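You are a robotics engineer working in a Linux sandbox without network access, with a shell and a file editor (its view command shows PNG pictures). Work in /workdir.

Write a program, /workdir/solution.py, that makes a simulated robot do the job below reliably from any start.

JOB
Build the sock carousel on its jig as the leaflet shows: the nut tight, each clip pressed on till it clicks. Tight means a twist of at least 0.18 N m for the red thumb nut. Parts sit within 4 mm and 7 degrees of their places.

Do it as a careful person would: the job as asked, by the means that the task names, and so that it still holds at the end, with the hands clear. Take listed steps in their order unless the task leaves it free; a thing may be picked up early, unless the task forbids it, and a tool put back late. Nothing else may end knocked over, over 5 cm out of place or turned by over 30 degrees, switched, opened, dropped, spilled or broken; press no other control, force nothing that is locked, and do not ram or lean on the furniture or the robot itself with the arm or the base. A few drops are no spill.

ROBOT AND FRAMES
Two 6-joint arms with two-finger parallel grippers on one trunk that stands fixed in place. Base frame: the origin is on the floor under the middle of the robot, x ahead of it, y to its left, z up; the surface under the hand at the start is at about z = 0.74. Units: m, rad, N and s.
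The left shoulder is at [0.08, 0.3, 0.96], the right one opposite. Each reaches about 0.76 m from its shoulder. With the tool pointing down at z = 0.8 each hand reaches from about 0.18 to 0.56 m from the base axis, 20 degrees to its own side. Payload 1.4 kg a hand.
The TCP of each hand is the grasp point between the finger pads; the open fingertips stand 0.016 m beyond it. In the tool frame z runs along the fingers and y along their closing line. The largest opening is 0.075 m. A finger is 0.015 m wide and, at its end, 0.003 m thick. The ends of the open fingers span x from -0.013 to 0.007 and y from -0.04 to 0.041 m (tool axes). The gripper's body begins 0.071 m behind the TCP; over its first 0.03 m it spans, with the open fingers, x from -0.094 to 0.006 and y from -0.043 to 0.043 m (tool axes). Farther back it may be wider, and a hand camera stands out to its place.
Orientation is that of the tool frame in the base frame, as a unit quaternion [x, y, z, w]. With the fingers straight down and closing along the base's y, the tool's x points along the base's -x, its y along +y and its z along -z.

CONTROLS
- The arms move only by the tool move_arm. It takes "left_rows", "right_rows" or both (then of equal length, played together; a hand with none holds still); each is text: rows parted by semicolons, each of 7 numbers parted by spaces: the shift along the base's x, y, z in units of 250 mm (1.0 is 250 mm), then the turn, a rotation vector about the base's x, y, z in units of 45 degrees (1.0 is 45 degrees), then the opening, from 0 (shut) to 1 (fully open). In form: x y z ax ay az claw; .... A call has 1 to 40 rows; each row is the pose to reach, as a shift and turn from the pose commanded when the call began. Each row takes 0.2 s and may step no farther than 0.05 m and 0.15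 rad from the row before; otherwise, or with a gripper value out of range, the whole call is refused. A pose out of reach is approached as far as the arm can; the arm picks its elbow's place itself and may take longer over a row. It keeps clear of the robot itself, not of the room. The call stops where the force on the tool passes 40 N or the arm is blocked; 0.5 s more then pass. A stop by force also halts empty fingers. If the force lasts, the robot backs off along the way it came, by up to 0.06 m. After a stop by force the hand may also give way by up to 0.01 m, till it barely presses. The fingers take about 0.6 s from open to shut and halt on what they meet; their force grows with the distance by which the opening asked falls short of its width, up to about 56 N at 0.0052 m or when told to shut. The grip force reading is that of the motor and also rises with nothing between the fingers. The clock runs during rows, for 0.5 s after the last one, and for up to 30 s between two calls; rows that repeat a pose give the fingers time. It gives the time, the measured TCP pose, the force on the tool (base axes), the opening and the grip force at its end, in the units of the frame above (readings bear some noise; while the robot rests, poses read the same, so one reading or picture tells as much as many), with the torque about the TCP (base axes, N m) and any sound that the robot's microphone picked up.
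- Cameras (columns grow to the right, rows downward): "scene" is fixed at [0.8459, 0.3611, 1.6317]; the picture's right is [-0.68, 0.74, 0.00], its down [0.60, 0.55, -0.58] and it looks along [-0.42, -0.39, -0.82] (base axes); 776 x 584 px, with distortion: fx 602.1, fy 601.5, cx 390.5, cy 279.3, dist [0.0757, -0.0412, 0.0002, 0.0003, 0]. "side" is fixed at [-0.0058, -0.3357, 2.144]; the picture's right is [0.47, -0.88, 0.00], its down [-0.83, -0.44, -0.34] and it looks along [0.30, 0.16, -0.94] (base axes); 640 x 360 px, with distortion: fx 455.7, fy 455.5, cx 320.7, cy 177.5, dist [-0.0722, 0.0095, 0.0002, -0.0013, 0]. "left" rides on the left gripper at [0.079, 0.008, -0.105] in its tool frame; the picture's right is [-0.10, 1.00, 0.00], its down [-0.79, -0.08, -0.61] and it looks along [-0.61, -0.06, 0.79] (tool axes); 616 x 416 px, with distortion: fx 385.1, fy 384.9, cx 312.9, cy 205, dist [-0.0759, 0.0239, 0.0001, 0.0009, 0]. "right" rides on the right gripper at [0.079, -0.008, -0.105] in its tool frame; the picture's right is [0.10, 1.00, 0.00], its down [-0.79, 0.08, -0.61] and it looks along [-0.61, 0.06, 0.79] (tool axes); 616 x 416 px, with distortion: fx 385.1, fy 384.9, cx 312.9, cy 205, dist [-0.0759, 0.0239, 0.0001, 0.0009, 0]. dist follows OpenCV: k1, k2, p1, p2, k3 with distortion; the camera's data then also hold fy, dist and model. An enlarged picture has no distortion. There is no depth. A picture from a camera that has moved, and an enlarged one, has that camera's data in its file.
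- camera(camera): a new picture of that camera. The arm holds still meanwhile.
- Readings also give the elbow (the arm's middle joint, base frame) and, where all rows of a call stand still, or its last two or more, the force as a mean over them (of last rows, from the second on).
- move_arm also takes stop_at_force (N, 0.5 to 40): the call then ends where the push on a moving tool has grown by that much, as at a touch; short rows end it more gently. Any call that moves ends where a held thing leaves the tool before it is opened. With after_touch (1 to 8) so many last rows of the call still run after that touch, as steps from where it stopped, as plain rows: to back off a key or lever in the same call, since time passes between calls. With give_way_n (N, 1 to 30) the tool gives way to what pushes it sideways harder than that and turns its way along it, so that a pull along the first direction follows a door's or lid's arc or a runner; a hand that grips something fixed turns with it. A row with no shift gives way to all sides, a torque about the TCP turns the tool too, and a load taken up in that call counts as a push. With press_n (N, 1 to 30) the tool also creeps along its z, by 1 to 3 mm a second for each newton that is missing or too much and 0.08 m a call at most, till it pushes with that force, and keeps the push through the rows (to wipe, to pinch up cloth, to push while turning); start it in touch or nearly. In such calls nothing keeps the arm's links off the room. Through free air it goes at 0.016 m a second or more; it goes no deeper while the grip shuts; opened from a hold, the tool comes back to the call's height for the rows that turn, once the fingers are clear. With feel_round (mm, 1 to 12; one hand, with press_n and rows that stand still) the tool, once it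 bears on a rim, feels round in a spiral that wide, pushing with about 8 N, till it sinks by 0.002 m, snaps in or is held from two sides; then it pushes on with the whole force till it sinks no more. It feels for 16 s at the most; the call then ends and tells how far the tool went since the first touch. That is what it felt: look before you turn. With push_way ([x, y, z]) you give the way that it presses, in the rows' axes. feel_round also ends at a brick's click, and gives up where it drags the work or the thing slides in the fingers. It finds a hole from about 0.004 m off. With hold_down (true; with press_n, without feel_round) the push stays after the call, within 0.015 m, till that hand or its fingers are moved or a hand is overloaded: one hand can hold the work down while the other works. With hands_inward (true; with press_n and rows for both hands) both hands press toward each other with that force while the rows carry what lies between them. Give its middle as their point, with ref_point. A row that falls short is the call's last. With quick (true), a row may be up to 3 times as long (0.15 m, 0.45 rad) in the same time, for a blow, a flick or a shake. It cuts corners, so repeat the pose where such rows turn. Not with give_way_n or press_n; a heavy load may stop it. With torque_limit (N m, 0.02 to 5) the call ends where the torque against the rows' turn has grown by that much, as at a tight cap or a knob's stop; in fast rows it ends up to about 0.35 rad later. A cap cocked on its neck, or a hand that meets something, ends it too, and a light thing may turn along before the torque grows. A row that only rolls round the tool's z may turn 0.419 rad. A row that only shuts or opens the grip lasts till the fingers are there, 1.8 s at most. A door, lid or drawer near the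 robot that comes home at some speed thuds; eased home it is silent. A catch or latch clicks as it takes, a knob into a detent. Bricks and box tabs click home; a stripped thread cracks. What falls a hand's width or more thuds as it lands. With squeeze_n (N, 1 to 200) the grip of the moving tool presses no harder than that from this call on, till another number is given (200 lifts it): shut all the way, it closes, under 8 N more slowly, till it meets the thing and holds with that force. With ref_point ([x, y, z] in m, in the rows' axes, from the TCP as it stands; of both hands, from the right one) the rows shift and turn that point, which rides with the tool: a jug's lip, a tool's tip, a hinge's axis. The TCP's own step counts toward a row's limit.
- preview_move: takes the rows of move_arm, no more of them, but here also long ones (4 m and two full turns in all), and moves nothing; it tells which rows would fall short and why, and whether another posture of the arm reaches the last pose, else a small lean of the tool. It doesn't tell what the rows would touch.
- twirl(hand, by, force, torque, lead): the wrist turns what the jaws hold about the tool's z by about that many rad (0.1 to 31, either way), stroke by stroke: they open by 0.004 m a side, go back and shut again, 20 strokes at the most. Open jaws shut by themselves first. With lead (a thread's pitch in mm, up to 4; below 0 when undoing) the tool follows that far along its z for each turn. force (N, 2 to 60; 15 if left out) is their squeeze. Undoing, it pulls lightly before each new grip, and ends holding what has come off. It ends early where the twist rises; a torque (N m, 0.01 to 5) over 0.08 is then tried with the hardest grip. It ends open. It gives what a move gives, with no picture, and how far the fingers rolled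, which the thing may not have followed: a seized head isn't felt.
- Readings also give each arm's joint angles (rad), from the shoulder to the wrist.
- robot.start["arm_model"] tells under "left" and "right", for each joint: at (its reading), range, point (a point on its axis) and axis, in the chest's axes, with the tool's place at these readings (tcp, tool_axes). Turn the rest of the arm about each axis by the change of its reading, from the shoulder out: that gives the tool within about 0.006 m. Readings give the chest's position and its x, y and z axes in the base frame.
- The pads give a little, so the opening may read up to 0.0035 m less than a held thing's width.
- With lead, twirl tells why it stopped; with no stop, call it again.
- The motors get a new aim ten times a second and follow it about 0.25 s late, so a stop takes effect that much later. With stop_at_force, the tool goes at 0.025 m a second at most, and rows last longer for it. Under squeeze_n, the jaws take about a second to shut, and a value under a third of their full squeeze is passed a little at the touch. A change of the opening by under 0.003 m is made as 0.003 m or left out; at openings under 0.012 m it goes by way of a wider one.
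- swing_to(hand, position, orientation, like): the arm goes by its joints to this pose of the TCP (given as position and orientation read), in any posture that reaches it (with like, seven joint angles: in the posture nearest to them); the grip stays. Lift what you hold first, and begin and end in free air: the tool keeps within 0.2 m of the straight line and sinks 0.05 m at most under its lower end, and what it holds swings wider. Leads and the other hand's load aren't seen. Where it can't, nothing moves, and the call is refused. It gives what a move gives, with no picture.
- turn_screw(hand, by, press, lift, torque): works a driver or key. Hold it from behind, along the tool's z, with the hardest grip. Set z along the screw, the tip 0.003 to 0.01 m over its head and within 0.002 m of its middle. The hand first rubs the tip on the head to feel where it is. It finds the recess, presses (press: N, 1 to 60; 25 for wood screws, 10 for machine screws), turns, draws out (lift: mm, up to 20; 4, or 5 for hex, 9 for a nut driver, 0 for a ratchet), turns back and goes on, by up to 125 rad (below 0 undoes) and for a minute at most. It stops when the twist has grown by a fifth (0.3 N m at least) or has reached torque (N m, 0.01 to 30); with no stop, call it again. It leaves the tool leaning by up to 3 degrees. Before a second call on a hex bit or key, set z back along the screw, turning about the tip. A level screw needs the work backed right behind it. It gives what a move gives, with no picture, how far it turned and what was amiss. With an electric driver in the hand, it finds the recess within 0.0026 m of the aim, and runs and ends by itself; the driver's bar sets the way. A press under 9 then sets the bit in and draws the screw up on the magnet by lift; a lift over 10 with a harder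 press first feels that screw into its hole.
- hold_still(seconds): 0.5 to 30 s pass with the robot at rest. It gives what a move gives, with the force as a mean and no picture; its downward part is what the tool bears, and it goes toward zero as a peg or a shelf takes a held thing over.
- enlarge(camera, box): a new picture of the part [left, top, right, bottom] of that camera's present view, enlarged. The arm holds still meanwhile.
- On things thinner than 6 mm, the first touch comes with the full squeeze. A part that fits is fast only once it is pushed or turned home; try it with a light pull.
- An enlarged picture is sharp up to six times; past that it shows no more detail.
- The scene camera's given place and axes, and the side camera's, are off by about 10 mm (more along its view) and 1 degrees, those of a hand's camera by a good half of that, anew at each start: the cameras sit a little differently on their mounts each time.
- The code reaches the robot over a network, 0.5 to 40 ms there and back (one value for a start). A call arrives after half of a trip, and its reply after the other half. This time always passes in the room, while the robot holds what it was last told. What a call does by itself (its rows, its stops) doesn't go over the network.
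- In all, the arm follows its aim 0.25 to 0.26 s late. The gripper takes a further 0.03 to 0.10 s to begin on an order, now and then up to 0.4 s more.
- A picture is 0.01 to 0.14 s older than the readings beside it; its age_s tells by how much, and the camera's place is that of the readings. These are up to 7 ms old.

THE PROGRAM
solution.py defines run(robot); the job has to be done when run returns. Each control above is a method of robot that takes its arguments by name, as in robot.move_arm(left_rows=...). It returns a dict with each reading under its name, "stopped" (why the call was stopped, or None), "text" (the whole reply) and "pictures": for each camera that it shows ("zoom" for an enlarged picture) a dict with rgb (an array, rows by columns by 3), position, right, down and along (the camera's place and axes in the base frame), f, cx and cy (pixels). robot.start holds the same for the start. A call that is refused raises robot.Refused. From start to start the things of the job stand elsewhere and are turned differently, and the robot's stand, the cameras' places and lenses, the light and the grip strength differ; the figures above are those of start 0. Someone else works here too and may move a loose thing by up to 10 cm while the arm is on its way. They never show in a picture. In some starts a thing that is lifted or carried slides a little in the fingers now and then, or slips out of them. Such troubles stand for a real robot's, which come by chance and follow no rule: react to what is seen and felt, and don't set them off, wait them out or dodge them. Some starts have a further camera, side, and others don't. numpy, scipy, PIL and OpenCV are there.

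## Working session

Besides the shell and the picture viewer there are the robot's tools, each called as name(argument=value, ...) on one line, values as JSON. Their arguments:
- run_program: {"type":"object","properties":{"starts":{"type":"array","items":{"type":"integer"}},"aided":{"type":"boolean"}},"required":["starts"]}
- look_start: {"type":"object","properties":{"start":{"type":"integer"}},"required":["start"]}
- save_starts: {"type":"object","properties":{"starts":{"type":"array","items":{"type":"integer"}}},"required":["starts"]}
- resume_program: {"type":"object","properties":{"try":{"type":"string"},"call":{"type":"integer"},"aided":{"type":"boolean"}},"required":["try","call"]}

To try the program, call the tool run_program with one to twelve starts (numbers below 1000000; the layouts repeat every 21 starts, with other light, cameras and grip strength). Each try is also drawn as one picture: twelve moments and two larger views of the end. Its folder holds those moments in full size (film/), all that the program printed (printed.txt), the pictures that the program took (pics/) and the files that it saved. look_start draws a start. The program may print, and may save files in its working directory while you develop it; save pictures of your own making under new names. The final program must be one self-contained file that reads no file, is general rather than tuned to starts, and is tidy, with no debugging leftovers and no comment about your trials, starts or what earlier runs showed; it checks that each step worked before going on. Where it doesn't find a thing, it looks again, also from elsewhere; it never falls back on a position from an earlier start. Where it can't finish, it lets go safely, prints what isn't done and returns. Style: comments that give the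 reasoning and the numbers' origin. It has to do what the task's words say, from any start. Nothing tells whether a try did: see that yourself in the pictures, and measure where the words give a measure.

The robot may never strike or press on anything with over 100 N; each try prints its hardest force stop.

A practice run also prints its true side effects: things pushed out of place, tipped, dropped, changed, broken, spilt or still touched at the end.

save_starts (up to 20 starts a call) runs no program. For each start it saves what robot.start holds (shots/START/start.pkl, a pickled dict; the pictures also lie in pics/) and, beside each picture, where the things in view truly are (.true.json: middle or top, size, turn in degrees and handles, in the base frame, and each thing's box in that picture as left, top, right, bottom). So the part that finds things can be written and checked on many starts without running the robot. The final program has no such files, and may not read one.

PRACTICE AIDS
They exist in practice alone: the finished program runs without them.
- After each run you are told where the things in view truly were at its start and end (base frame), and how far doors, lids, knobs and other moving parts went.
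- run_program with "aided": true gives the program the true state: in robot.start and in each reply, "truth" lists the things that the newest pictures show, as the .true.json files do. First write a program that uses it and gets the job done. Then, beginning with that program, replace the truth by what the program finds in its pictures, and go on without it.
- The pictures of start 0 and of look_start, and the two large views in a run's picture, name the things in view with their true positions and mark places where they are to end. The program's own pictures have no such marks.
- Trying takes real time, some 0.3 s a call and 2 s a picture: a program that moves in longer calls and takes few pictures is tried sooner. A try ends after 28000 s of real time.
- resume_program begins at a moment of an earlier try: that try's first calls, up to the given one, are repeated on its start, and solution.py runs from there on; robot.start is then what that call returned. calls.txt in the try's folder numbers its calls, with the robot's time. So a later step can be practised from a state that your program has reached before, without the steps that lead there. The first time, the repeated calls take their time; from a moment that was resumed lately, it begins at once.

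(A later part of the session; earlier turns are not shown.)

```bash
cd /workdir; cat src/10_base.py src/20_shape.py src/30_view.py
```

```text
import copy
import functools
from types import SimpleNamespace

import cv2
import numpy as np
from scipy.optimize import linear_sum_assignment
from scipy.spatial import ConvexHull
from scipy.spatial.transform import Rotation

MM = 0.001
DEG = np.pi / 180
X, Y, Z = np.eye(3)


# ---------------------------------------------------------------- poses (4 x 4 matrices)

def rot(vector):
    return cv2.Rodrigues(np.asarray(vector, float))[0]


def rotvec(matrix):
    return Rotation.from_matrix(matrix[:3, :3]).as_rotvec()


def pose(position=(0, 0, 0), rotation=None):
    t = np.eye(4)
    t[:3, 3] = position
    if rotation is not None:
        t[:3, :3] = rotation
    return t


def shift(x=0.0, y=0.0, z=0.0):
    return pose((x, y, z))


def turn(axis, angle):
    return pose(rotation=rot(np.asarray(axis) * angle))


def inv(t):
    return pose(-t[:3, :3].T @ t[:3, 3], t[:3, :3].T)


def apply(t, points):
    return np.asarray(points) @ t[:3, :3].T + t[:3, 3]


def twist(v):
    """The pose made of a shift v[:3] and a rotation vector v[3:]."""
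    return pose(v[:3], rot(v[3:]))


def untwist(t):
    return np.r_[t[:3, 3], rotvec(t)]


def nudge(t, v):
    """t shifted by v[:3] and turned about its own origin by v[3:], both in the outer axes."""
    return pose(t[:3, 3] + v[:3], rot(v[3:]) @ t[:3, :3])


def gap(a, b):
    """The nudge that takes pose a to pose b."""
    return np.r_[b[:3, 3] - a[:3, 3], rotvec(b[:3, :3] @ a[:3, :3].T)]


def unit(v):
    return v / max(np.linalg.norm(v), 1e-12)


def norm(v):
    return float(np.linalg.norm(v))


def wrap(angle, period=2 * np.pi):
    return (angle + period / 2) % period - period / 2


def heading(v):
    return np.arctan2(v[1], v[0])


def grid_of(*axes):
    return np.stack(np.meshgrid(*axes, indexing="ij"), -1).reshape(-1, len(axes))


def ramp(value, low, high):
    return np.clip((value - low) / (high - low), 0, 1)


def angle_between(a, b):
    return np.arccos(np.clip(unit(a) @ unit(b), -1, 1))


# ---------------------------------------------------------------- shapes

class Shape:
    """A rigid thing made of convex pieces, with the edges that a picture of it shows.

    A piece is a cloud of corners. A mark is a closed line drawn on a face (the mouth of a
    hole), given with that face's normal. tint is the mix of a picture's tones in which the
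    thing outdoes all that may be behind it."""

    def __init__(self, pieces, marks=(), tint=None):
        self.corners, self.planes, self.tint = [], [], tint
        edges, normals, sharp = [], [], []
        count = 0
        for piece in pieces:
            hull = ConvexHull(piece)
            # Where two pieces share their corners they meet in a seam, which doesn't show.
            shared = [np.isclose(piece[:, None], other).all(axis=2).any(axis=1) for other in pieces if other is not piece]
            self.planes.append(np.unique(hull.equations.round(7), axis=0))
            for i, face in enumerate(hull.simplices):
                for k, j in enumerate(hull.neighbors[i]):
                    bend = hull.equations[i, :3] @ hull.equations[j, :3]
                    ends = np.delete(face, k)
                    if j > i and bend < 0.99999 and not any(s[ends].all() for s in shared):
                        edges.append(ends + count)
                        normals.append(hull.equations[[i, j], :3])
                        sharp.append(bend < np.cos(35 * DEG))
            self.corners.append(piece)
            count += len(piece)
        self.pieces = list(self.corners)
        for line, normal in marks:
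            for i in range(len(line)):
                edges.append([count + i, count + (i + 1) % len(line)])
                normals.append([normal, normal])
                sharp.append(True)
            self.corners.append(line)
            count += len(line)
        self.corners = np.vstack(self.corners)
        self.edges, self.normals, self.sharp = np.array(edges), np.array(normals), np.array(sharp)

    def hides(self, eye, points, margin=0.0):
        """Which points lie behind or within the shape as seen from eye (all in its frame)."""
        hidden = np.zeros(len(points), bool)
        rays = points - eye
        for planes in self.planes:
            out = planes[:, :3] @ eye + planes[:, 3] - margin
            rate = rays @ planes[:, :3].T
            cut = -out / np.where(np.abs(rate) < 1e-12, 1e-12, rate)
            enter = np.where(rate < 0, cut, 0).max(axis=1)
            leave = np.where(rate >= 0, cut, 1).min(axis=1)
            hidden |= enter < np.minimum(leave, 1)
        return hidden


def circle(radius, z, x=0.0, y=0.0, n=20):
    a = np.arange(n) * 2 * np.pi / n
    return np.c_[x + radius * np.cos(a), y + radius * np.sin(a), np.full(n, z)] * MM


def post(radius, z0, z1, x=0.0, y=0.0, n=20, chamfer=0.0):
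    rings = [circle(radius, z0, x, y, n), circle(radius, z1 - chamfer, x, y, n)]
    return np.vstack(rings + ([circle(radius - chamfer, z1, x, y, n)] if chamfer else []))


def prism(outline, z0, z1):
    return np.array([(x, y, z) for z in (z0, z1) for x, y in outline], float) * MM


def block(x0, x1, y0, y1, z0, z1):
    return prism([(x0, y0), (x1, y0), (x1, y1), (x0, y1)], z0, z1)


# ---------------------------------------------------------------- pictures and edge fitting

class View:
    """A picture without distortion. The camera's frame has x right, y down, z along the view."""

    def __init__(self, picture, camera=None):
        self.camera, self.q, self.terms = camera, None, None
        self.rgb = np.ascontiguousarray(picture["rgb"])
        self.f, self.centre = picture["f"], np.array([picture["cx"], picture["cy"]])
        if "dist" in picture:
            k = np.array([[self.f, 0, self.centre[0]], [0, picture["fy"], self.centre[1]], [0, 0, 1]])
            even = k.copy()
            even[1, 1] = self.f
            maps = cv2.initUndistortRectifyMap(k, np.array(picture["dist"], float), None, even,
                                               self.rgb.shape[1::-1], cv2.CV_32FC1)
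            self.rgb = cv2.remap(self.rgb, *maps, cv2.INTER_CUBIC, borderMode=cv2.BORDER_REPLICATE)
        axes = np.array([picture["right"], picture["down"], picture["along"]]).T
        self.given = pose(picture["position"], Rotation.from_matrix(axes).as_matrix())
        self.pose = self.given
        self.size = np.array(self.rgb.shape[1::-1])
        # On a log scale an edge is as strong in shadow as in light. Colour counts more than
        # brightness, since shadows have edges in brightness alone.
        r, g, b = np.log(cv2.GaussianBlur(self.rgb.astype(np.float32), (0, 0), 0.8) + 12).transpose(2, 0, 1)
        self.tones = np.dstack([(r + g + b) / 3, 1.2 * (r - g), 0.9 * (r + g) / 2 - 0.9 * b])
        self.known_slopes = {}

    def slopes(self, blur):
        """The products of the tones' slopes along x and y, from which a step's height in any direction follows."""
        if blur not in self.known_slopes:
            image = cv2.GaussianBlur(self.tones, (0, 0), 0.8 * blur)
            dx, dy = (cv2.Sobel(image, -1, *d) * (blur / 4) for d in ((1, 0), (0, 1)))
            self.known_slopes[blur] = np.dstack([np.einsum("ijk,ijk->ij", a, b) for a, b in ((dx, dx), (dx, dy), (dy, dy))])
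        return self.known_slopes[blur]

    def balance(self):
        """The colour cast, as the commonest tint of what is seen of the grey table."""
        uv = self.project(grid_of(np.arange(0.25, 0.65, 0.01), np.arange(-0.5, 0.6, 0.01), [TABLE]))
        light, *tint = sample(self.tones, uv[self.inside(uv)][:, None])[:, 0].T
        tint = np.array(tint).T[(light > np.log(70)) & (np.abs(tint).max(axis=0) < 0.45)]
        if len(tint) < 50:
            return np.zeros(3, np.float32)
        middle = np.median(tint, axis=0)
        for width in (0.15, 0.1, 0.06):
            weight = np.exp(-((tint - middle) ** 2).sum(axis=1) / width ** 2) + 1e-9
            middle = weight @ tint / weight.sum()
        return np.r_[0, middle].astype(np.float32)

    def without_picture(self):
        return SimpleNamespace(camera=self.camera, q=self.q, terms=self.terms, given=self.given)

    def pixels(self, points):
        """Pixels of points given in the camera's frame."""
        return points[..., :2] / np.maximum(points[..., 2:], 1e-3) * self.f + self.centre

    def project(self, points):
        return self.pixels(apply(inv(self.pose), points))

    def inside(self, uv, margin=0):
        return np.all((uv >= margin) & (uv <= self.size - 1 - margin), axis=-1)

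    def rays(self, uv):
        xy = (np.asarray(uv, float) - self.centre) / self.f
        return np.concatenate([xy, np.ones_like(xy[..., :1])], axis=-1) @ self.pose[:3, :3].T

    def on_level(self, uv, z):
        rays = self.rays(uv)
        return self.pose[:3, 3] + rays * (z - self.pose[2, 3]) / rays[..., 2:]


def sample(image, uv):
    uv = np.asarray(uv, np.float32)
    flat = uv.reshape(len(uv), -1, 2)
    out = cv2.remap(image, flat[..., 0], flat[..., 1], cv2.INTER_LINEAR, borderMode=cv2.BORDER_REPLICATE)
    return out.reshape(uv.shape[:-1] + image.shape[2:])


class Edges:
    """Points on the visible edges of a shape, and the steps in the picture that lie near them.

    seen is the shape's pose in the camera's frame; blockers are (shape, pose in that frame,
    margin) of things that may stand in the way."""

    def __init__(self, view, shape, seen, blockers=(), spacing=5.0):
        self.view = view
        eye = inv(seen)[:3, 3]
        a, b = shape.corners[shape.edges].transpose(1, 0, 2)
        facing = np.einsum("ekj,ej->ek", shape.normals, eye - a) > 0
        outline = facing[:, 0] != facing[:, 1]
        shown = np.flatnonzero(outline | (shape.sharp & facing.any(axis=1)))
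        ua, ub = view.pixels(apply(seen, a[shown])), view.pixels(apply(seen, b[shown]))
        ends = np.cumsum(np.minimum(np.linalg.norm(ub - ua, axis=1), 2000.0))
        at = np.arange(spacing / 2, ends[-1], spacing)
        k = np.searchsorted(ends, at)
        starts = np.r_[0, ends[:-1]]
        share = (at - starts[k]) / (ends[k] - starts[k])
        edge = shown[k]
        points = a[edge] + share[:, None] * (b - a)[edge]
        along = (ub - ua)[k] / np.linalg.norm((ub - ua)[k], axis=1, keepdims=True)
        keep = view.inside(view.pixels(apply(seen, points)), 4)
        keep[keep] = ~shape.hides(eye, points[keep], -0.08 * MM)
        for other, where, margin in blockers:
            back = inv(where)
            keep[keep] = ~other.hides(back[:3, 3], apply(back @ seen, points[keep]), margin)
        self.edge, self.share, self.points = edge[keep], share[keep], points[keep]
        self.outline = outline[self.edge]
        self.along = along[keep]
        self.across = self.along[:, ::-1] * [-1, 1]
        self.uv = view.pixels(apply(seen, self.points))
        # On the silhouette, the side on which the thing lies (1 or -1 along across); elsewhere 0.
        self.inward, self.tint = np.zeros(len(self)), shape.tint
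        if shape.tint is not None:
            aside = np.c_[self.across, 0 * self.inward] * 0.6 * MM
            for side in (1, -1):
                self.inward += side * shape.hides(eye, apply(inv(seen), 2 * (apply(seen, self.points) + side * aside)))

    def __len__(self):
        return len(self.points)

    def search(self, reach):
        """Finds the three strongest steps within reach pixels across each point's edge."""
        steps = np.arange(-reach - 2, reach + 3)
        uv = (self.uv[:, None, None] + steps[:, None, None] * self.across[:, None, None]
              + np.array([-1.5, 0, 1.5])[:, None] * self.along[:, None, None])
        strip = sample(self.view.tones, uv).mean(axis=2)
        slope = np.linalg.norm(strip[:, 2:] - strip[:, :-2], axis=2)
        if self.tint is not None:
            # On the silhouette only a step into the thing's colour counts, not a shadow or a highlight.
            rise = (strip[:, 2:] - strip[:, :-2]) @ self.tint * self.inward[:, None]
            slope = np.where(self.inward[:, None] != 0, np.minimum(slope, 2.5 * np.maximum(rise, 0)), slope)
        before, here, after = slope[:, :-2], slope[:, 1:-1], slope[:, 2:]
        peaks = np.where((here >= before) & (here > after), here, 0)
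        best = np.argsort(-peaks, axis=1)[:, :3]
        before, here, after, peaks = (np.take_along_axis(v, best, 1) for v in (before, here, after, peaks))
        fine = np.clip(0.5 * (after - before) / np.maximum(2 * here - before - after, 1e-9), -0.5, 0.5)
        self.found = (self.uv * self.across).sum(axis=1)[:, None] + best - reach + fine
        # Grain makes steps of up to about 0.03; one of 0.15 is a sure edge.
        self.strength = np.clip((peaks - 0.03) / 0.12, 0, 1)
        return self

    def offsets(self, seen):
        return (self.view.pixels(apply(seen, self.points)) * self.across).sum(axis=1)

    def match(self, seen, width):
        """Each point's distance to its likeliest step, and the weight that it deserves."""
        miss = self.found - self.offsets(seen)[:, None]
        weight = self.strength / (1 + (miss / width) ** 2) ** 2
        best = weight.argmax(axis=1)[:, None]
        return np.take_along_axis(miss, best, 1)[:, 0], np.take_along_axis(weight, best, 1)[:, 0]

    def best_move(self, moves, rates, blur):
        """The move that lays most points on steps running their way, and a score up to 1.
        rates tells how far each point goes in the picture for each of a move's numbers."""
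        pick = slice(None, None, len(self) // 300 + 1)
        uv = self.uv[pick, None] + moves @ rates[pick]
        xx, xy, yy = sample(self.view.slopes(blur), uv).transpose(2, 0, 1)
        nx, ny = self.across[pick].T[:, :, None]
        across = np.maximum(xx * nx * nx + 2 * xy * nx * ny + yy * ny * ny, 0)
        fit = np.sqrt(across) - 0.7 * np.sqrt(np.maximum(xx + yy - across, 0))
        score = (np.clip(fit, -0.05, 0.2) * self.view.inside(uv)).mean(axis=0) / 0.2
        return moves[score.argmax()], score.max()

    def best_shift(self, reach):
        """The best shift in the picture, up to reach pixels."""
        coarse = max(1, int(reach / 20))
        steps = np.arange(-reach, reach + 1, coarse)
        return self.best_move(grid_of(steps, steps), np.tile(np.eye(2), (len(self), 1, 1)), coarse)


def search_edges(view, shape, place, blockers, moves, step):
    """Tries a lattice of small moves, step metres apart, where a fit might stick half way."""
    seen = place(np.zeros(moves.shape[1]))
    edges = Edges(view, shape, seen, blockers, 2.5)
    if len(edges) < 8:
        return 0 * moves[0], 0.0
    rates = np.stack([view.pixels(apply(place(s), edges.points)) - edges.uv for s in np.eye(moves.shape[1]) * 1e-5], 1) * 1e5
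    return edges.best_move(moves, rates, max(1, round(0.6 * step * view.f / norm(seen[:3, 3]))))


def fit_edges(targets, spread, schedule=(12, 6, 3), spacing=5.0):
    """Finds the parameters that lay shapes on the edges of pictures.

    A target is (view, shape, place, blockers), where place(v) is the shape's pose in the
    camera's frame for parameters v. spread is the standard deviation of each parameter before
    the pictures were seen, or their covariance. schedule lists the search widths in pixels.
    Returns v, its covariance and, for each target, the share of edge points that were matched."""
    spread = np.asarray(spread, float)
    prior = np.linalg.inv(spread) if spread.ndim == 2 else np.diag(spread ** -2)
    v = np.zeros(len(prior))
    steps = np.eye(len(v)) * 1e-5
    info, scores = prior, [0.0] * len(targets)
    for reach in schedule:
        sets = []
        for k, (view, shape, place, blockers) in enumerate(targets):
            seen = place(v)
            edges = Edges(view, shape, seen, blockers, max(spacing, reach / 2))
            scores[k] = 0.0
            if len(edges) >= 8:
                here = edges.offsets(seen)
                rates = np.array([edges.offsets(place(v + s)) - here for s in steps]).T * 1e5
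                sets.append((k, edges.search(reach), place, rates))
        for width in np.maximum(reach * np.array([0.7, 0.5, 0.35, 0.25]), 0.9):
            info, pull = prior.copy(), -prior @ v
            for k, edges, place, rates in sets:
                miss, weight = edges.match(place(v), width)
                scores[k] = float(weight.mean())
                # Neighbouring points share their errors: they count as good to 1.5 widths each.
                weight = weight / (1.5 * width) ** 2
                info += rates.T @ (rates * weight[:, None])
                pull += rates.T @ (miss * weight)
            v = v + np.linalg.solve(info, pull)
    return v, np.linalg.inv(info), scores
```

```bash
cd /workdir; cat src/40_arm.py src/45_things.py src/50_find.py
```

```text
# ---------------------------------------------------------------- the arms and their calibration

SIDE = {"left": 1, "right": -1}
# Joint ranges, link lengths and offsets are those of robot.start["arm_model"].
LOW = np.array([-2.583, -1.536, 0.035, -1.536, 0.035, -2.059])
HIGH = np.array([3.019, 2.059, 3.054, 1.536, 3.107, 2.059])
UPRIGHT = np.array([0, 0, 1, 1, 1, 0]) * np.pi / 2
UPPER_ARM, FOREARM, FOREARM_KINK = 0.264, np.hypot(0.245, 0.06), np.arctan2(0.06, 0.245)
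WRIST, TOOL_LENGTH, TOOL_OFFSET = 0.074, 0.1663, 0.044
DOWN = np.diag([-1.0, 1.0, -1.0])
# A hand's camera in its tool frame, as the pictures' data give it.
MOUNT = {"left": twist(np.array([78.75, 7.95, -105.1, -495.8, -547.0, 1602.3]) * MM),
         "right": twist(np.array([79.4, -8.1, -104.8, -534.2, -484.0, 1415.9]) * MM)}


def arm_base(hand):
    return np.array([0.06, 0.3 * SIDE[hand], 0.96])


def chain(hand, q):
    """The tool's pose, and a point on each joint's axis and that axis, at joint angles q."""
    s = SIDE[hand]
    out = np.array([np.cos(q[0]), -s * np.sin(q[0]), 0])
    side = np.array([-out[1], out[0], 0])

    def lean(angle):
        return np.sin(angle) * out + np.cos(angle) * Z

    pitch = q[1] + q[2] + q[3]
    ahead, wrist_axis = lean(pitch), lean(pitch - np.pi / 2)
    shoulder = arm_base(hand) + 0.02 * out
    elbow = shoulder + UPPER_ARM * lean(q[1])
    knuckle = elbow + FOREARM * lean(q[1] + q[2] - FOREARM_KINK)
    wrist = knuckle + WRIST * ahead
    swing, roll = s * (q[4] - np.pi / 2), -s * q[5]
    z = np.cos(swing) * ahead + np.sin(swing) * side
    across = np.cos(swing) * side - np.sin(swing) * ahead
    x = -np.cos(roll) * wrist_axis + np.sin(roll) * across
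    y = np.sin(roll) * wrist_axis + np.cos(roll) * across
    tool = pose(wrist + TOOL_LENGTH * z + TOOL_OFFSET * x, np.array([x, y, z]).T)
    return (tool, np.array([arm_base(hand), shoulder, elbow, knuckle, wrist, wrist]),
            np.array([-s * Z, side, side, side, s * wrist_axis, -s * z]))


def forward(hand, q):
    return chain(hand, q)[0]


def inverse(hand, tool):
    """The joint angles for a tool pose, or for many, elbow up; NaN where the arm is too short."""
    s = SIDE[hand]
    x, z = tool[..., :3, 0], tool[..., :3, 2]
    wrist = tool[..., :3, 3] - TOOL_LENGTH * z - TOOL_OFFSET * x - arm_base(hand)
    azimuth = np.arctan2(wrist[..., 1], wrist[..., 0])

    def split(v):
        return (v[..., 0] * np.cos(azimuth) + v[..., 1] * np.sin(azimuth),
                v[..., 1] * np.cos(azimuth) - v[..., 0] * np.sin(azimuth), v[..., 2])

    (x_out, x_side, x_up), (z_out, z_side, z_up), (out, _, up) = split(x), split(z), split(wrist)
    pitch = np.arctan2(z_out, z_up) % (2 * np.pi)
    sin, cos = np.sin(pitch), np.cos(pitch)
    r, h = out - 0.02 - WRIST * sin, up - WRIST * cos
    d = np.hypot(r, h)
    d = np.where((d > 0.05) & (d < UPPER_ARM + FOREARM), d, np.nan)
    shoulder = np.arctan2(r, h) - np.arccos((UPPER_ARM ** 2 + d * d - FOREARM ** 2) / (2 * UPPER_ARM * d))
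    elbow = np.arccos((d * d - UPPER_ARM ** 2 - FOREARM ** 2) / (2 * UPPER_ARM * FOREARM)) + FOREARM_KINK
    swing = np.arcsin(np.clip(z_side, -1, 1))
    roll = np.arctan2(np.cos(swing) * x_side - np.sin(swing) * (sin * x_out + cos * x_up), cos * x_out - sin * x_up)
    return np.stack([-s * azimuth, shoulder, elbow, pitch - shoulder - elbow, np.pi / 2 + s * swing, -s * roll], -1)


def jacobian(hand, q, point=None):
    """How a point that rides on the tool shifts, and the tool turns, for each joint."""
    tool, points, axes = chain(hand, q)
    return np.vstack([np.cross(axes, (tool[:3, 3] if point is None else point) - points).T, axes.T])


def gravity(hand, q):
    """The joints' torques from the arm's own weight, with masses guessed from its size."""
    tool, points, axes = chain(hand, q)
    centres = np.array([points[0], *((points[1:4] + points[2:5]) / 2), points[5], apply(tool, [-0.044, 0, -0.09])])
    masses = np.triu(np.tile([0, 1.4, 1.0, 0.45, 0.4, 0.7], (6, 1)))
    lever = masses @ centres - masses.sum(axis=1)[:, None] * points
    return 9.81 * (lever[:, 0] * axes[:, 1] - lever[:, 1] * axes[:, 0])


def cross_matrix(v):
    return np.array([[0, -v[2], v[1]], [v[2], 0, -v[0]], [-v[1], v[0], 0]])


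def moved_with(origin, point):
    """The nudge at point that goes with a nudge of a rigid body at origin."""
    m = np.eye(6)
    m[:3, 3:] = -cross_matrix(point - origin)
    return m


def both(rotation):
    return np.kron(np.eye(2), rotation[:3, :3])


class Calibration:
    """Where the arms, the cameras and the jig truly are, fitted to all pictures of the jig.

    An arm has three sets of unknowns: its joints' errors, the place of its base and the place
    of its camera. A joint's true angle is its reading plus five terms: an offset, a sag with the
    load, a slack that the load takes up, a slack that trails the last motion, and a scale error."""

    JOINT_MEAN = np.array([[0, 0, 0, 0, 0, 0], [0, 0.02, 0, 0.4, 0.2, 0], [0, 0, 0, 0, 0.1, 0],
                           [-0.13, -0.02, 0, -0.02, -0.08, -0.25], [0, 0, 0, 0, 0, 0]]) * DEG
    JOINT_SPREAD = np.array([[0.5, 0.5, 0.5, 3.5, 2.5, 4], [0.01, 0.05, 0.1, 0.4, 0.4, 0.01],
                             [0.01, 0.01, 0.01, 0.1, 0.1, 0.01], [0.06, 0.03, 0.05, 0.05, 0.05, 0.15],
                             [0.2, 0.2, 0.2, 0.2, 0.2, 0.15]]) * DEG
    # What these terms leave unexplained in one posture, as joint angles.
    LEFT_OVER = np.array([0.06, 0.04, 0.04, 0.08, 0.08, 0.12]) * DEG
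    SLOTS = {"left": slice(0, 42), "right": slice(42, 84), "scene": slice(84, 90), "side": slice(90, 96),
             "jig": slice(96, 102)}

    def __init__(self):
        # Measured against the level table, the arms' bases lean back by about 0.9 degrees.
        hand_mean = np.r_[self.JOINT_MEAN.ravel(), 0, 0, -5 * MM, 0, -0.9 * DEG, np.zeros(7)]
        hand_spread = np.r_[self.JOINT_SPREAD.ravel(), [20 * MM] * 3, np.array([0.12, 0.2, 0.6]) * DEG, [5 * MM] * 3, [0.6 * DEG] * 3]
        fixed_spread = [10 * MM, 10 * MM, 20 * MM] + [1 * DEG] * 3
        self.mean = np.r_[hand_mean, hand_mean, np.zeros(18)]
        # The jig stands level on the table; its place on it is open.
        spread = np.r_[hand_spread, hand_spread, fixed_spread, fixed_spread, 0.05, 0.05, 1e-5, 1e-5, 1e-5, 1.0]
        self.prior = np.diag(spread ** -2)
        # The fingertips lie only some millimetres from their reading, though they lean by
        # degrees: in an ordinary posture, an arm's errors nearly cancel at the TCP.
        for hand, side in SIDE.items():
            usual = pose((0.4, 0.25 * side, 0.85), DOWN)
            rates, first = np.zeros((3, len(spread))), self.SLOTS[hand].start
            rates[:, first:first + 6] = jacobian(hand, inverse(hand, usual))[:3]
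            rates[:, first + 30:first + 36] = moved_with(arm_base(hand), usual[:3, 3])[:3]
            self.prior += rates.T @ rates / (4 * MM) ** 2
        self.x = self.mean.copy()
        self.covariance = np.linalg.inv(self.prior)
        self.jig_guess = np.eye(4)
        self.sightings = []

    @property
    def jig(self):
        return nudge(self.jig_guess, self.x[self.SLOTS["jig"]])

    @staticmethod
    def terms(hand, q, trail):
        load = gravity(hand, q)
        return np.array([np.ones(6), load, np.tanh(load / 0.05), trail, q - UPRIGHT])

    def error(self, hand, terms):
        return (self.x[self.SLOTS[hand]][:30].reshape(5, 6) * terms).sum(axis=0)

    def base(self, hand):
        return nudge(pose(arm_base(hand)), self.x[self.SLOTS[hand]][30:36]) @ pose(-arm_base(hand))

    def tool(self, hand, q, trail=np.zeros(6)):
        """The tool's true pose when the joints read q."""
        return self.base(hand) @ forward(hand, q + self.error(hand, self.terms(hand, q, trail)))

    def rough_joints(self, hand, tools):
        """What the joints read, but for sag and slack, when the tool truly has these poses."""
        return inverse(hand, inv(self.base(hand)) @ tools) - self.x[self.SLOTS[hand]][:6]

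    def joints(self, hand, tool, trail=np.zeros(6)):
        """What the joints read when the tool truly has this pose."""
        rough = self.rough_joints(hand, tool)
        return rough + self.x[self.SLOTS[hand]][:6] - self.error(hand, self.terms(hand, rough, trail))

    def mount(self, camera):
        error = twist(self.x[self.SLOTS[camera]][-6:])
        return MOUNT[camera] @ error if camera in MOUNT else error

    def camera(self, view):
        hand = view.camera
        if hand in MOUNT:
            return self.base(hand) @ forward(hand, view.q + self.error(hand, view.terms)) @ self.mount(hand)
        return view.given @ self.mount(hand)

    def predict(self, view, thing):
        """The pose of the jig or of the camera's own hand in the camera's frame, how it changes
        with the unknowns, and the covariance that the model leaves unexplained."""
        camera, jig = self.camera(view), self.jig
        rates, noise = np.zeros((6, len(self.x))), np.diag([0.2 * MM] * 3 + [0.05 * DEG] * 3) ** 2
        seen = inv(camera) @ jig if thing == "jig" else inv(self.mount(view.camera))
        slot = self.SLOTS[view.camera]
        rates[:, slot.stop - 6:slot.stop] = -moved_with(np.zeros(3), seen[:3, 3])
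        if thing == "jig":
            rates[:, self.SLOTS["jig"]] = both(camera.T)
            if view.camera in MOUNT:
                joints = -both(camera.T) @ jacobian(view.camera, view.q, jig[:3, 3])
                rates[:, slot.start:slot.start + 30] = np.tile(joints, 5) * view.terms.ravel()
                rates[:, slot.start + 30:slot.start + 36] = -both(camera.T) @ moved_with(arm_base(view.camera), jig[:3, 3])
                noise += joints @ np.diag(self.LEFT_OVER ** 2) @ joints.T
        return seen, rates, noise

    def expect(self, view, thing):
        """That pose, and the covariance of its error."""
        seen, rates, noise = self.predict(view, thing)
        return seen, noise + rates @ self.covariance @ rates.T

    def add(self, view, thing, seen, covariance):
        self.sightings.append((view.without_picture(), thing, seen, covariance))
        for _ in range(3 if len(self.sightings) < 20 else 1):
            info = self.prior.copy()
            pull = info @ (self.mean - self.x)
            for view, thing, seen, covariance in self.sightings:
                expected, rates, noise = self.predict(view, thing)
                miss = gap(expected, seen)
                weight = np.linalg.inv(covariance + noise)
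                # A sighting that stays far from the rest is a wrong match: it counts for less.
                unsure = covariance + noise + rates @ self.covariance @ rates.T
                weight /= 1 + (miss @ np.linalg.solve(unsure, miss) / 25) ** 2
                info += rates.T @ weight @ rates
                pull += rates.T @ weight @ miss
            self.x += np.linalg.solve(info, pull)
        self.covariance = np.linalg.inv(info)


# ---------------------------------------------------------------- the things, measured from pictures (mm)

TABLE = 0.74
JIG_TOP = TABLE + 80 * MM
SLOT_TURN = 72 * DEG
PIN_RADIUS, PIN_TOP, STUD_TOP = 21.0, 9.0, 33.0

# The jig's frame: the origin in the middle of the hub's plate, x along one of its five slots.
HUB = Shape([post(30, -7.5, 0, n=40), post(3.9, 0, STUD_TOP, chamfer=1)]
            + [apply(turn(Z, k * SLOT_TURN), post(3, 0, PIN_TOP, PIN_RADIUS, n=16)) for k in range(5)]
            + [apply(turn(Z, (k + 0.5) * SLOT_TURN), prism([(14, 0), (29.8, 10.4), (29.8, -10.4)], 0, 5.6))
               for k in range(5)])
# The rim's edges are chamfered, and show 2 mm below its top.
RIM = Shape([post(128.2, -10.4, -2, n=96)], [(circle(65.9, -2, n=64), Z)])
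STAND = Shape([post(100, -80, -10)])
SHELF = Shape([block(-90, 165, -437, 437, 817, 880)])

# The leaflet's frame: the origin under the middle of its lower edge, x away from the reader.
LEAFLET_LEAN = turn(Y, 30 * DEG)
LEAFLET = Shape([apply(shift(z=8 * MM) @ LEAFLET_LEAN, block(0, 3, -210, 210, 0, 305))])
BOARD_TOP = 12.0
BOARD = Shape([block(-145, 145, -64, 64, 0, BOARD_TOP)])


def fingers(opening, top=5):
    """Both fingers in the tool's frame, down to their top-th section. A section gives its z, the
    x of the back edge, and the y of the inner face and of the outer face in front and behind."""
    sections = [(15, -4.5, 0.1, 2.8, 2.8), (2.4, -17.9, 0.4, 5, 4.5), (-12, -26.7, 0.7, 7.6, 7.7),
                (-27.2, -37.4, 1, 13.9, 14.6), (-46, -70, 1.3, 21.8, 18.4), (-56, -94, 1.5, 25.5, 22)][:top + 1]
    rings = [[(6.2, inner, z), (6.2, front, z), (back, inner, z), (back, behind, z)]
             for z, back, inner, front, behind in sections]
    return [(np.array(a + b) * MM + Y * opening / 2) * [1, side, 1] for side in (1, -1) for a, b in zip(rings, rings[1:])]


@functools.lru_cache(maxsize=None)
def hand_shape_mm(opening):
    return Shape(fingers(opening * MM) + [block(-94, 10, -65, 65, -100, -54)])


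def hand_shape(opening):
    """The fingers and the gripper's front, as they stand in the way of their own camera."""
    return hand_shape_mm(round(opening / MM))


class Solid:
    """A box, or a cylinder along its z, that the robot keeps clear of. Sizes are in mm."""

    def __init__(self, place, low, high, cylinder=False):
        low, high = np.array(low) * MM, np.array(high) * MM
        self.place, self.half, self.cylinder = place @ pose((low + high) / 2), (high - low) / 2, cylinder

    def at(self, place):
        return Solid(place @ self.place, -self.half / MM, self.half / MM, self.cylinder)

    def distance(self, points):
        p = np.abs((points - self.place[:3, 3]) @ self.place[:3, :3])
        if self.cylinder:
            a, b = np.hypot(p[..., 0], p[..., 1]) - self.half[0], p[..., 2] - self.half[2]
            return np.hypot(np.maximum(a, 0), np.maximum(b, 0)) + np.minimum(np.maximum(a, b), 0)
        a, b, c = np.moveaxis(p - self.half, -1, 0)
        outside = np.sqrt(np.maximum(a, 0) ** 2 + np.maximum(b, 0) ** 2 + np.maximum(c, 0) ** 2)
        return outside + np.minimum(np.maximum(np.maximum(a, b), c), 0)


def solid_box(x0, x1, y0, y1, z0, z1):
    return Solid(np.eye(4), (x0, y0, z0), (x1, y1, z1))


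def solid_post(radius, z0, z1, x=0.0, y=0.0):
    return Solid(np.eye(4), (x - radius, y - radius, z0), (x + radius, y + radius, z1), True)


TINT = {"green": np.array([0, -1, 0]), "red": np.array([0, 1, -0.4]), "yellow": np.array([0, -0.6, 0.8]), "blue": np.array([0, -0.4, -0.9])}


class Kind:
    """A kind of part. Its origin is the lower mouth of its hole, with z up as it is fitted."""

    def __init__(self, name, colour, count, shape, solids, rests):
        self.name, self.colour, self.count, self.shape, self.solids = name, colour, count, shape, solids
        self.low, self.high = shape.corners.min(axis=0), shape.corners.max(axis=0)
        self.middle = (self.low + self.high) / 2
        # Balls that stand for the part when it is carried: its corners, and points along its edges.
        ends = shape.corners[shape.edges]
        points = (ends[:, :1] + np.linspace(0, 1, 16)[:, None] * (ends[:, 1:] - ends[:, :1])).reshape(-1, 3)
        points = points[np.unique((points / (6 * MM)).round(), axis=0, return_index=True)[1]]
        self.balls = np.c_[points, np.zeros(len(points))]
        # Points spread through its body, where a picture has to show its colour.
        cloud = grid_of(*(np.linspace(a, b, max(5, int((b - a) / (3 * MM))) + 2)[1:-1] for a, b in zip(self.low, self.high)))
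        inside = np.any([(cloud @ p[:, :3].T + p[:, 3]).max(axis=1) < -1 * MM for p in shape.planes], axis=0)
        self.body = cloud[inside][np.random.default_rng(0).permutation(inside.sum())[:60]]
        # The ways it can rest on a level top: its middle over the origin, its length along x.
        self.rests = []
        for rest in rests:
            rest = rest @ pose(-self.middle)
            self.rests.append(shift(z=-apply(rest, shape.corners)[:, 2].min()) @ rest)
        self.length = np.eye(3)[np.argmax(self.high - self.low)]
        self.round = self.high[0] - self.low[0] == self.high[1] - self.low[1] > self.high[2]

    def stands(self, place):
        return abs(place[2, :3] @ self.length) > 0.85


def clip_kind(colour, length, socket, hole, half_width, sections):
    body = np.array([(a * half, b * half_width, z) for a in (1, -1) for b in (1, -1) for z, half in sections]) * MM
    shape = Shape([post(socket, 0, 9.9, n=24), body], [(circle(hole, 0), -Z)], TINT[colour])
    # Lying, it rests on its socket and near the tip of its jaws.
    return Kind(colour + " clip", colour, 5, shape,
                [solid_post(socket, 0, 10), solid_box(-sections[0][1], sections[0][1], -half_width, half_width, 10, length)],
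                [turn(Y, 93 * DEG), turn(Y, 91 * DEG) @ turn(Z, 90 * DEG)])


# An arm's head, round its hole, is a little higher than its bar.
ARM_TOP, HEAD_TOP = 11.2, 12.0
INNER_PEG, OUTER_PEG, PEG_TOP = 51.4, 102.6, 20.0
ARM = Kind("arm", "green", 5,
           Shape([block(-8.5, 115.5, -6.95, 6.95, 0, ARM_TOP), post(2.5, ARM_TOP, PEG_TOP, INNER_PEG, n=16, chamfer=1),
                  post(3.5, ARM_TOP, PEG_TOP, OUTER_PEG, n=16, chamfer=1)],
                 [(circle(3.65, ARM_TOP), Z), (circle(3.65, 0), -Z), (np.array([(9.1, -6.5, ARM_TOP), (9.1, 6.5, ARM_TOP)]) * MM, Z)], TINT["green"]),
           [solid_box(-9, 115, -7, 7, 0, ARM_TOP), solid_post(2.5, ARM_TOP, 20, INNER_PEG), solid_post(3.5, ARM_TOP, 20, OUTER_PEG)],
           [np.eye(4)])
DISC = Kind("clamp disc", "white", 1, Shape([post(27.7, 0, 4, n=40), post(12.8, 4, 12, n=32)], [(circle(4.6, 12), Z), (circle(4.6, 0), -Z)]),
            [solid_post(28, 0, 4), solid_post(13, 4, 12)], [np.eye(4)])
NUT = Kind("thumb nut", "red", 1, Shape([post(7.6, 0, 6, n=24), post(14, 6, 16, n=32)], [(circle(4.2, 16), Z), (circle(4.2, 0), -Z)], TINT["red"]),
           [solid_post(7.6, 0, 6), solid_post(14, 6, 16)], [np.eye(4)])
# A clip's x stands on its two flat faces; the sections give its z and half its thickness there.
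YELLOW = clip_kind("yellow", 47, 6.5, 2.65, 5.85, [(12.9, 6.05), (39.6, 5.0), (47, 2.35)])
BLUE = clip_kind("blue", 56, 8.3, 3.7, 7.5, [(12.8, 7.7), (46.3, 6.4), (56, 3.1)])
CLIPS = [YELLOW, BLUE]
KINDS = [ARM, DISC, NUT] + CLIPS

JIG_SOLIDS = [solid_post(130, -12, 0), solid_post(117, -80, -12), solid_post(31.5, 0, 6), solid_post(24, 0, 9), solid_post(4, 0, 35)]
LEAFLET_SOLIDS = [solid_box(0, 6, -215, 215, -10, 310).at(shift(z=8 * MM) @ LEAFLET_LEAN), solid_box(0, 190, -215, 215, 0, 10),
                  solid_box(90, 190, -150, 150, 0, 160)]
BOARD_SOLIDS = [solid_box(-145, 145, -64, 64, 0, BOARD_TOP)] + [solid_post(3.5, BOARD_TOP, 21, x, y)
                                                               for x in range(-116, 117, 58) for y in (-36, 36)]
# The robot's own shelf, and the mast that stands on it.
TRUNK_SOLIDS = [solid_box(-90, 165, -437, 437, 817, 880), solid_post(45, 880, 1800, -20)]


# ---------------------------------------------------------------- finding the fixed things

def find_rim(view):
    """The likeliest middle of the jig in a view, and a score that is near 1 for a clear sight.

    Seen from above at its height, the jig is a wooden ring round a grey hub."""
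    cell = 4 * MM
    xs, ys = np.arange(0, 1.0, cell), np.arange(-0.8, 0.8, cell)
    uv = view.project(grid_of(xs, ys, [JIG_TOP])).reshape(len(xs), len(ys), 2)
    _, red, yellow = (sample(view.tones, np.clip(uv, -9, 9999)) - view.balance()).transpose(2, 0, 1)
    # Wood is yellower than it is red; the floor's tiles are the other way round.
    wood = np.clip((yellow - 0.08) / 0.12, 0, 1) * np.clip((yellow - 0.75 * red) / 0.06, 0, 1) * (red > 0.02)
    wood = (wood * view.inside(uv)).astype(np.float32)
    radius = np.hypot(*np.mgrid[-42:43, -42:43]) * cell / MM

    def share(inner, outer):
        ring = ((radius >= inner) & (radius < outer)).astype(np.float32)
        return cv2.filter2D(wood, -1, ring / ring.sum(), borderType=cv2.BORDER_CONSTANT)

    score = share(40, 125) * (1 - share(0, 24)) * (1 - share(133, 160))
    i, j = np.unravel_index(score.argmax(), score.shape)
    return np.array([xs[i], ys[j], JIG_TOP]), float(score[i, j])


def outline_scores(view, corners, places, blur):
    """How well a flat outline lies on a picture's edges, for each place (x, y, heading)."""
    image = cv2.GaussianBlur(view.tones, (0, 0), blur)
    dx, dy = (cv2.Sobel(image, -1, *d) * blur / 4 for d in ((1, 0), (0, 1)))
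    sides = np.roll(corners, -1, axis=0) - corners
    points = (corners[:, None] + np.linspace(0.06, 0.94, 8)[:, None] * sides[:, None]).reshape(-1, 3)
    ahead = points + np.repeat(sides, 8, axis=0) * 0.01
    scores = []
    for some in np.array_split(places, len(places) // 5000 + 1):
        c, s = np.cos(some[:, 2:]), np.sin(some[:, 2:])
        uv, further = (view.project(np.stack([some[:, :1] + c * p[:, 0] - s * p[:, 1], some[:, 1:2] + s * p[:, 0] + c * p[:, 1],
                                              0 * c + p[:, 2]], -1)) for p in (points, ahead))
        tx, ty = ((further - uv) / np.linalg.norm(further - uv, axis=2, keepdims=True)).transpose(2, 0, 1)[..., None]
        gx, gy = sample(dx, np.clip(uv, -9, 9999)), sample(dy, np.clip(uv, -9, 9999))
        fit = np.linalg.norm(gx * ty - gy * tx, axis=2) - 2 * np.linalg.norm(gx * tx + gy * ty, axis=2)
        scores.append((np.clip(fit / 0.12, 0, 1) * view.inside(uv, 3)).mean(axis=1))
    return np.concatenate(scores)


def on_table(x, y, yaw):
    return pose((x, y, TABLE), rot(Z * yaw))


def find_flat(views, shape, corners, places):
    """The pose on the table, among places, at which the outline of a big flat thing fits best."""
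    scores = sum(outline_scores(v, corners + TABLE * Z, places, 2.5) for v in views)
    guess = on_table(*places[scores.argmax()])
    # Each camera's own error counts as a further shift of the thing in its view.
    targets = [(v, shape, lambda x, v=v, k=k: inv(v.pose) @ nudge(guess, np.r_[x[:2] + x[3 + 2 * k:5 + 2 * k], 0, 0, 0, x[2]]), ())
               for k, v in enumerate(views)]
    x, _, matched = fit_edges(targets, [0.01, 0.01, 0.05] + [s for v in views for s in [MM if v.camera in MOUNT else 8 * MM] * 2], (10, 6, 3))
    return nudge(guess, np.r_[x[:2], 0, 0, 0, x[2]]), max(matched)


def round_jig(jig, distances, bearings, turns):
    """Places at these distances and bearings from the jig, turned from their bearing by turns."""
    d, bearing, off = grid_of(distances, bearings, turns).T
    return np.c_[jig[0] + d * np.cos(bearing), jig[1] + d * np.sin(bearing), bearing + off]


def find_leaflet(views, jig):
    """The leaflet stands beyond the jig and faces the robot."""
    corners = apply(shift(z=8 * MM) @ LEAFLET_LEAN, np.array([(0, -210, 0), (0, 210, 0), (0, 210, 305), (0, -210, 305)]) * MM)
    places = round_jig(jig, np.arange(0.17, 0.42, 0.008), np.arange(-70, 71, 2) * DEG, np.arange(-36, 37, 2) * DEG)
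    return find_flat(views, LEAFLET, corners, places)


def find_board(views, jig):
    """The peg board lies beside the jig, with a long side toward it."""
    corners = np.array([(-145, -64, 10), (145, -64, 10), (145, 64, 10), (-145, 64, 10)]) * MM
    places = round_jig(jig, np.arange(0.2, 0.4, 0.008), np.arange(-160, -19, 1.6) * DEG, np.arange(60, 121, 3) * DEG)
    return find_flat(views, BOARD, corners, places)
```

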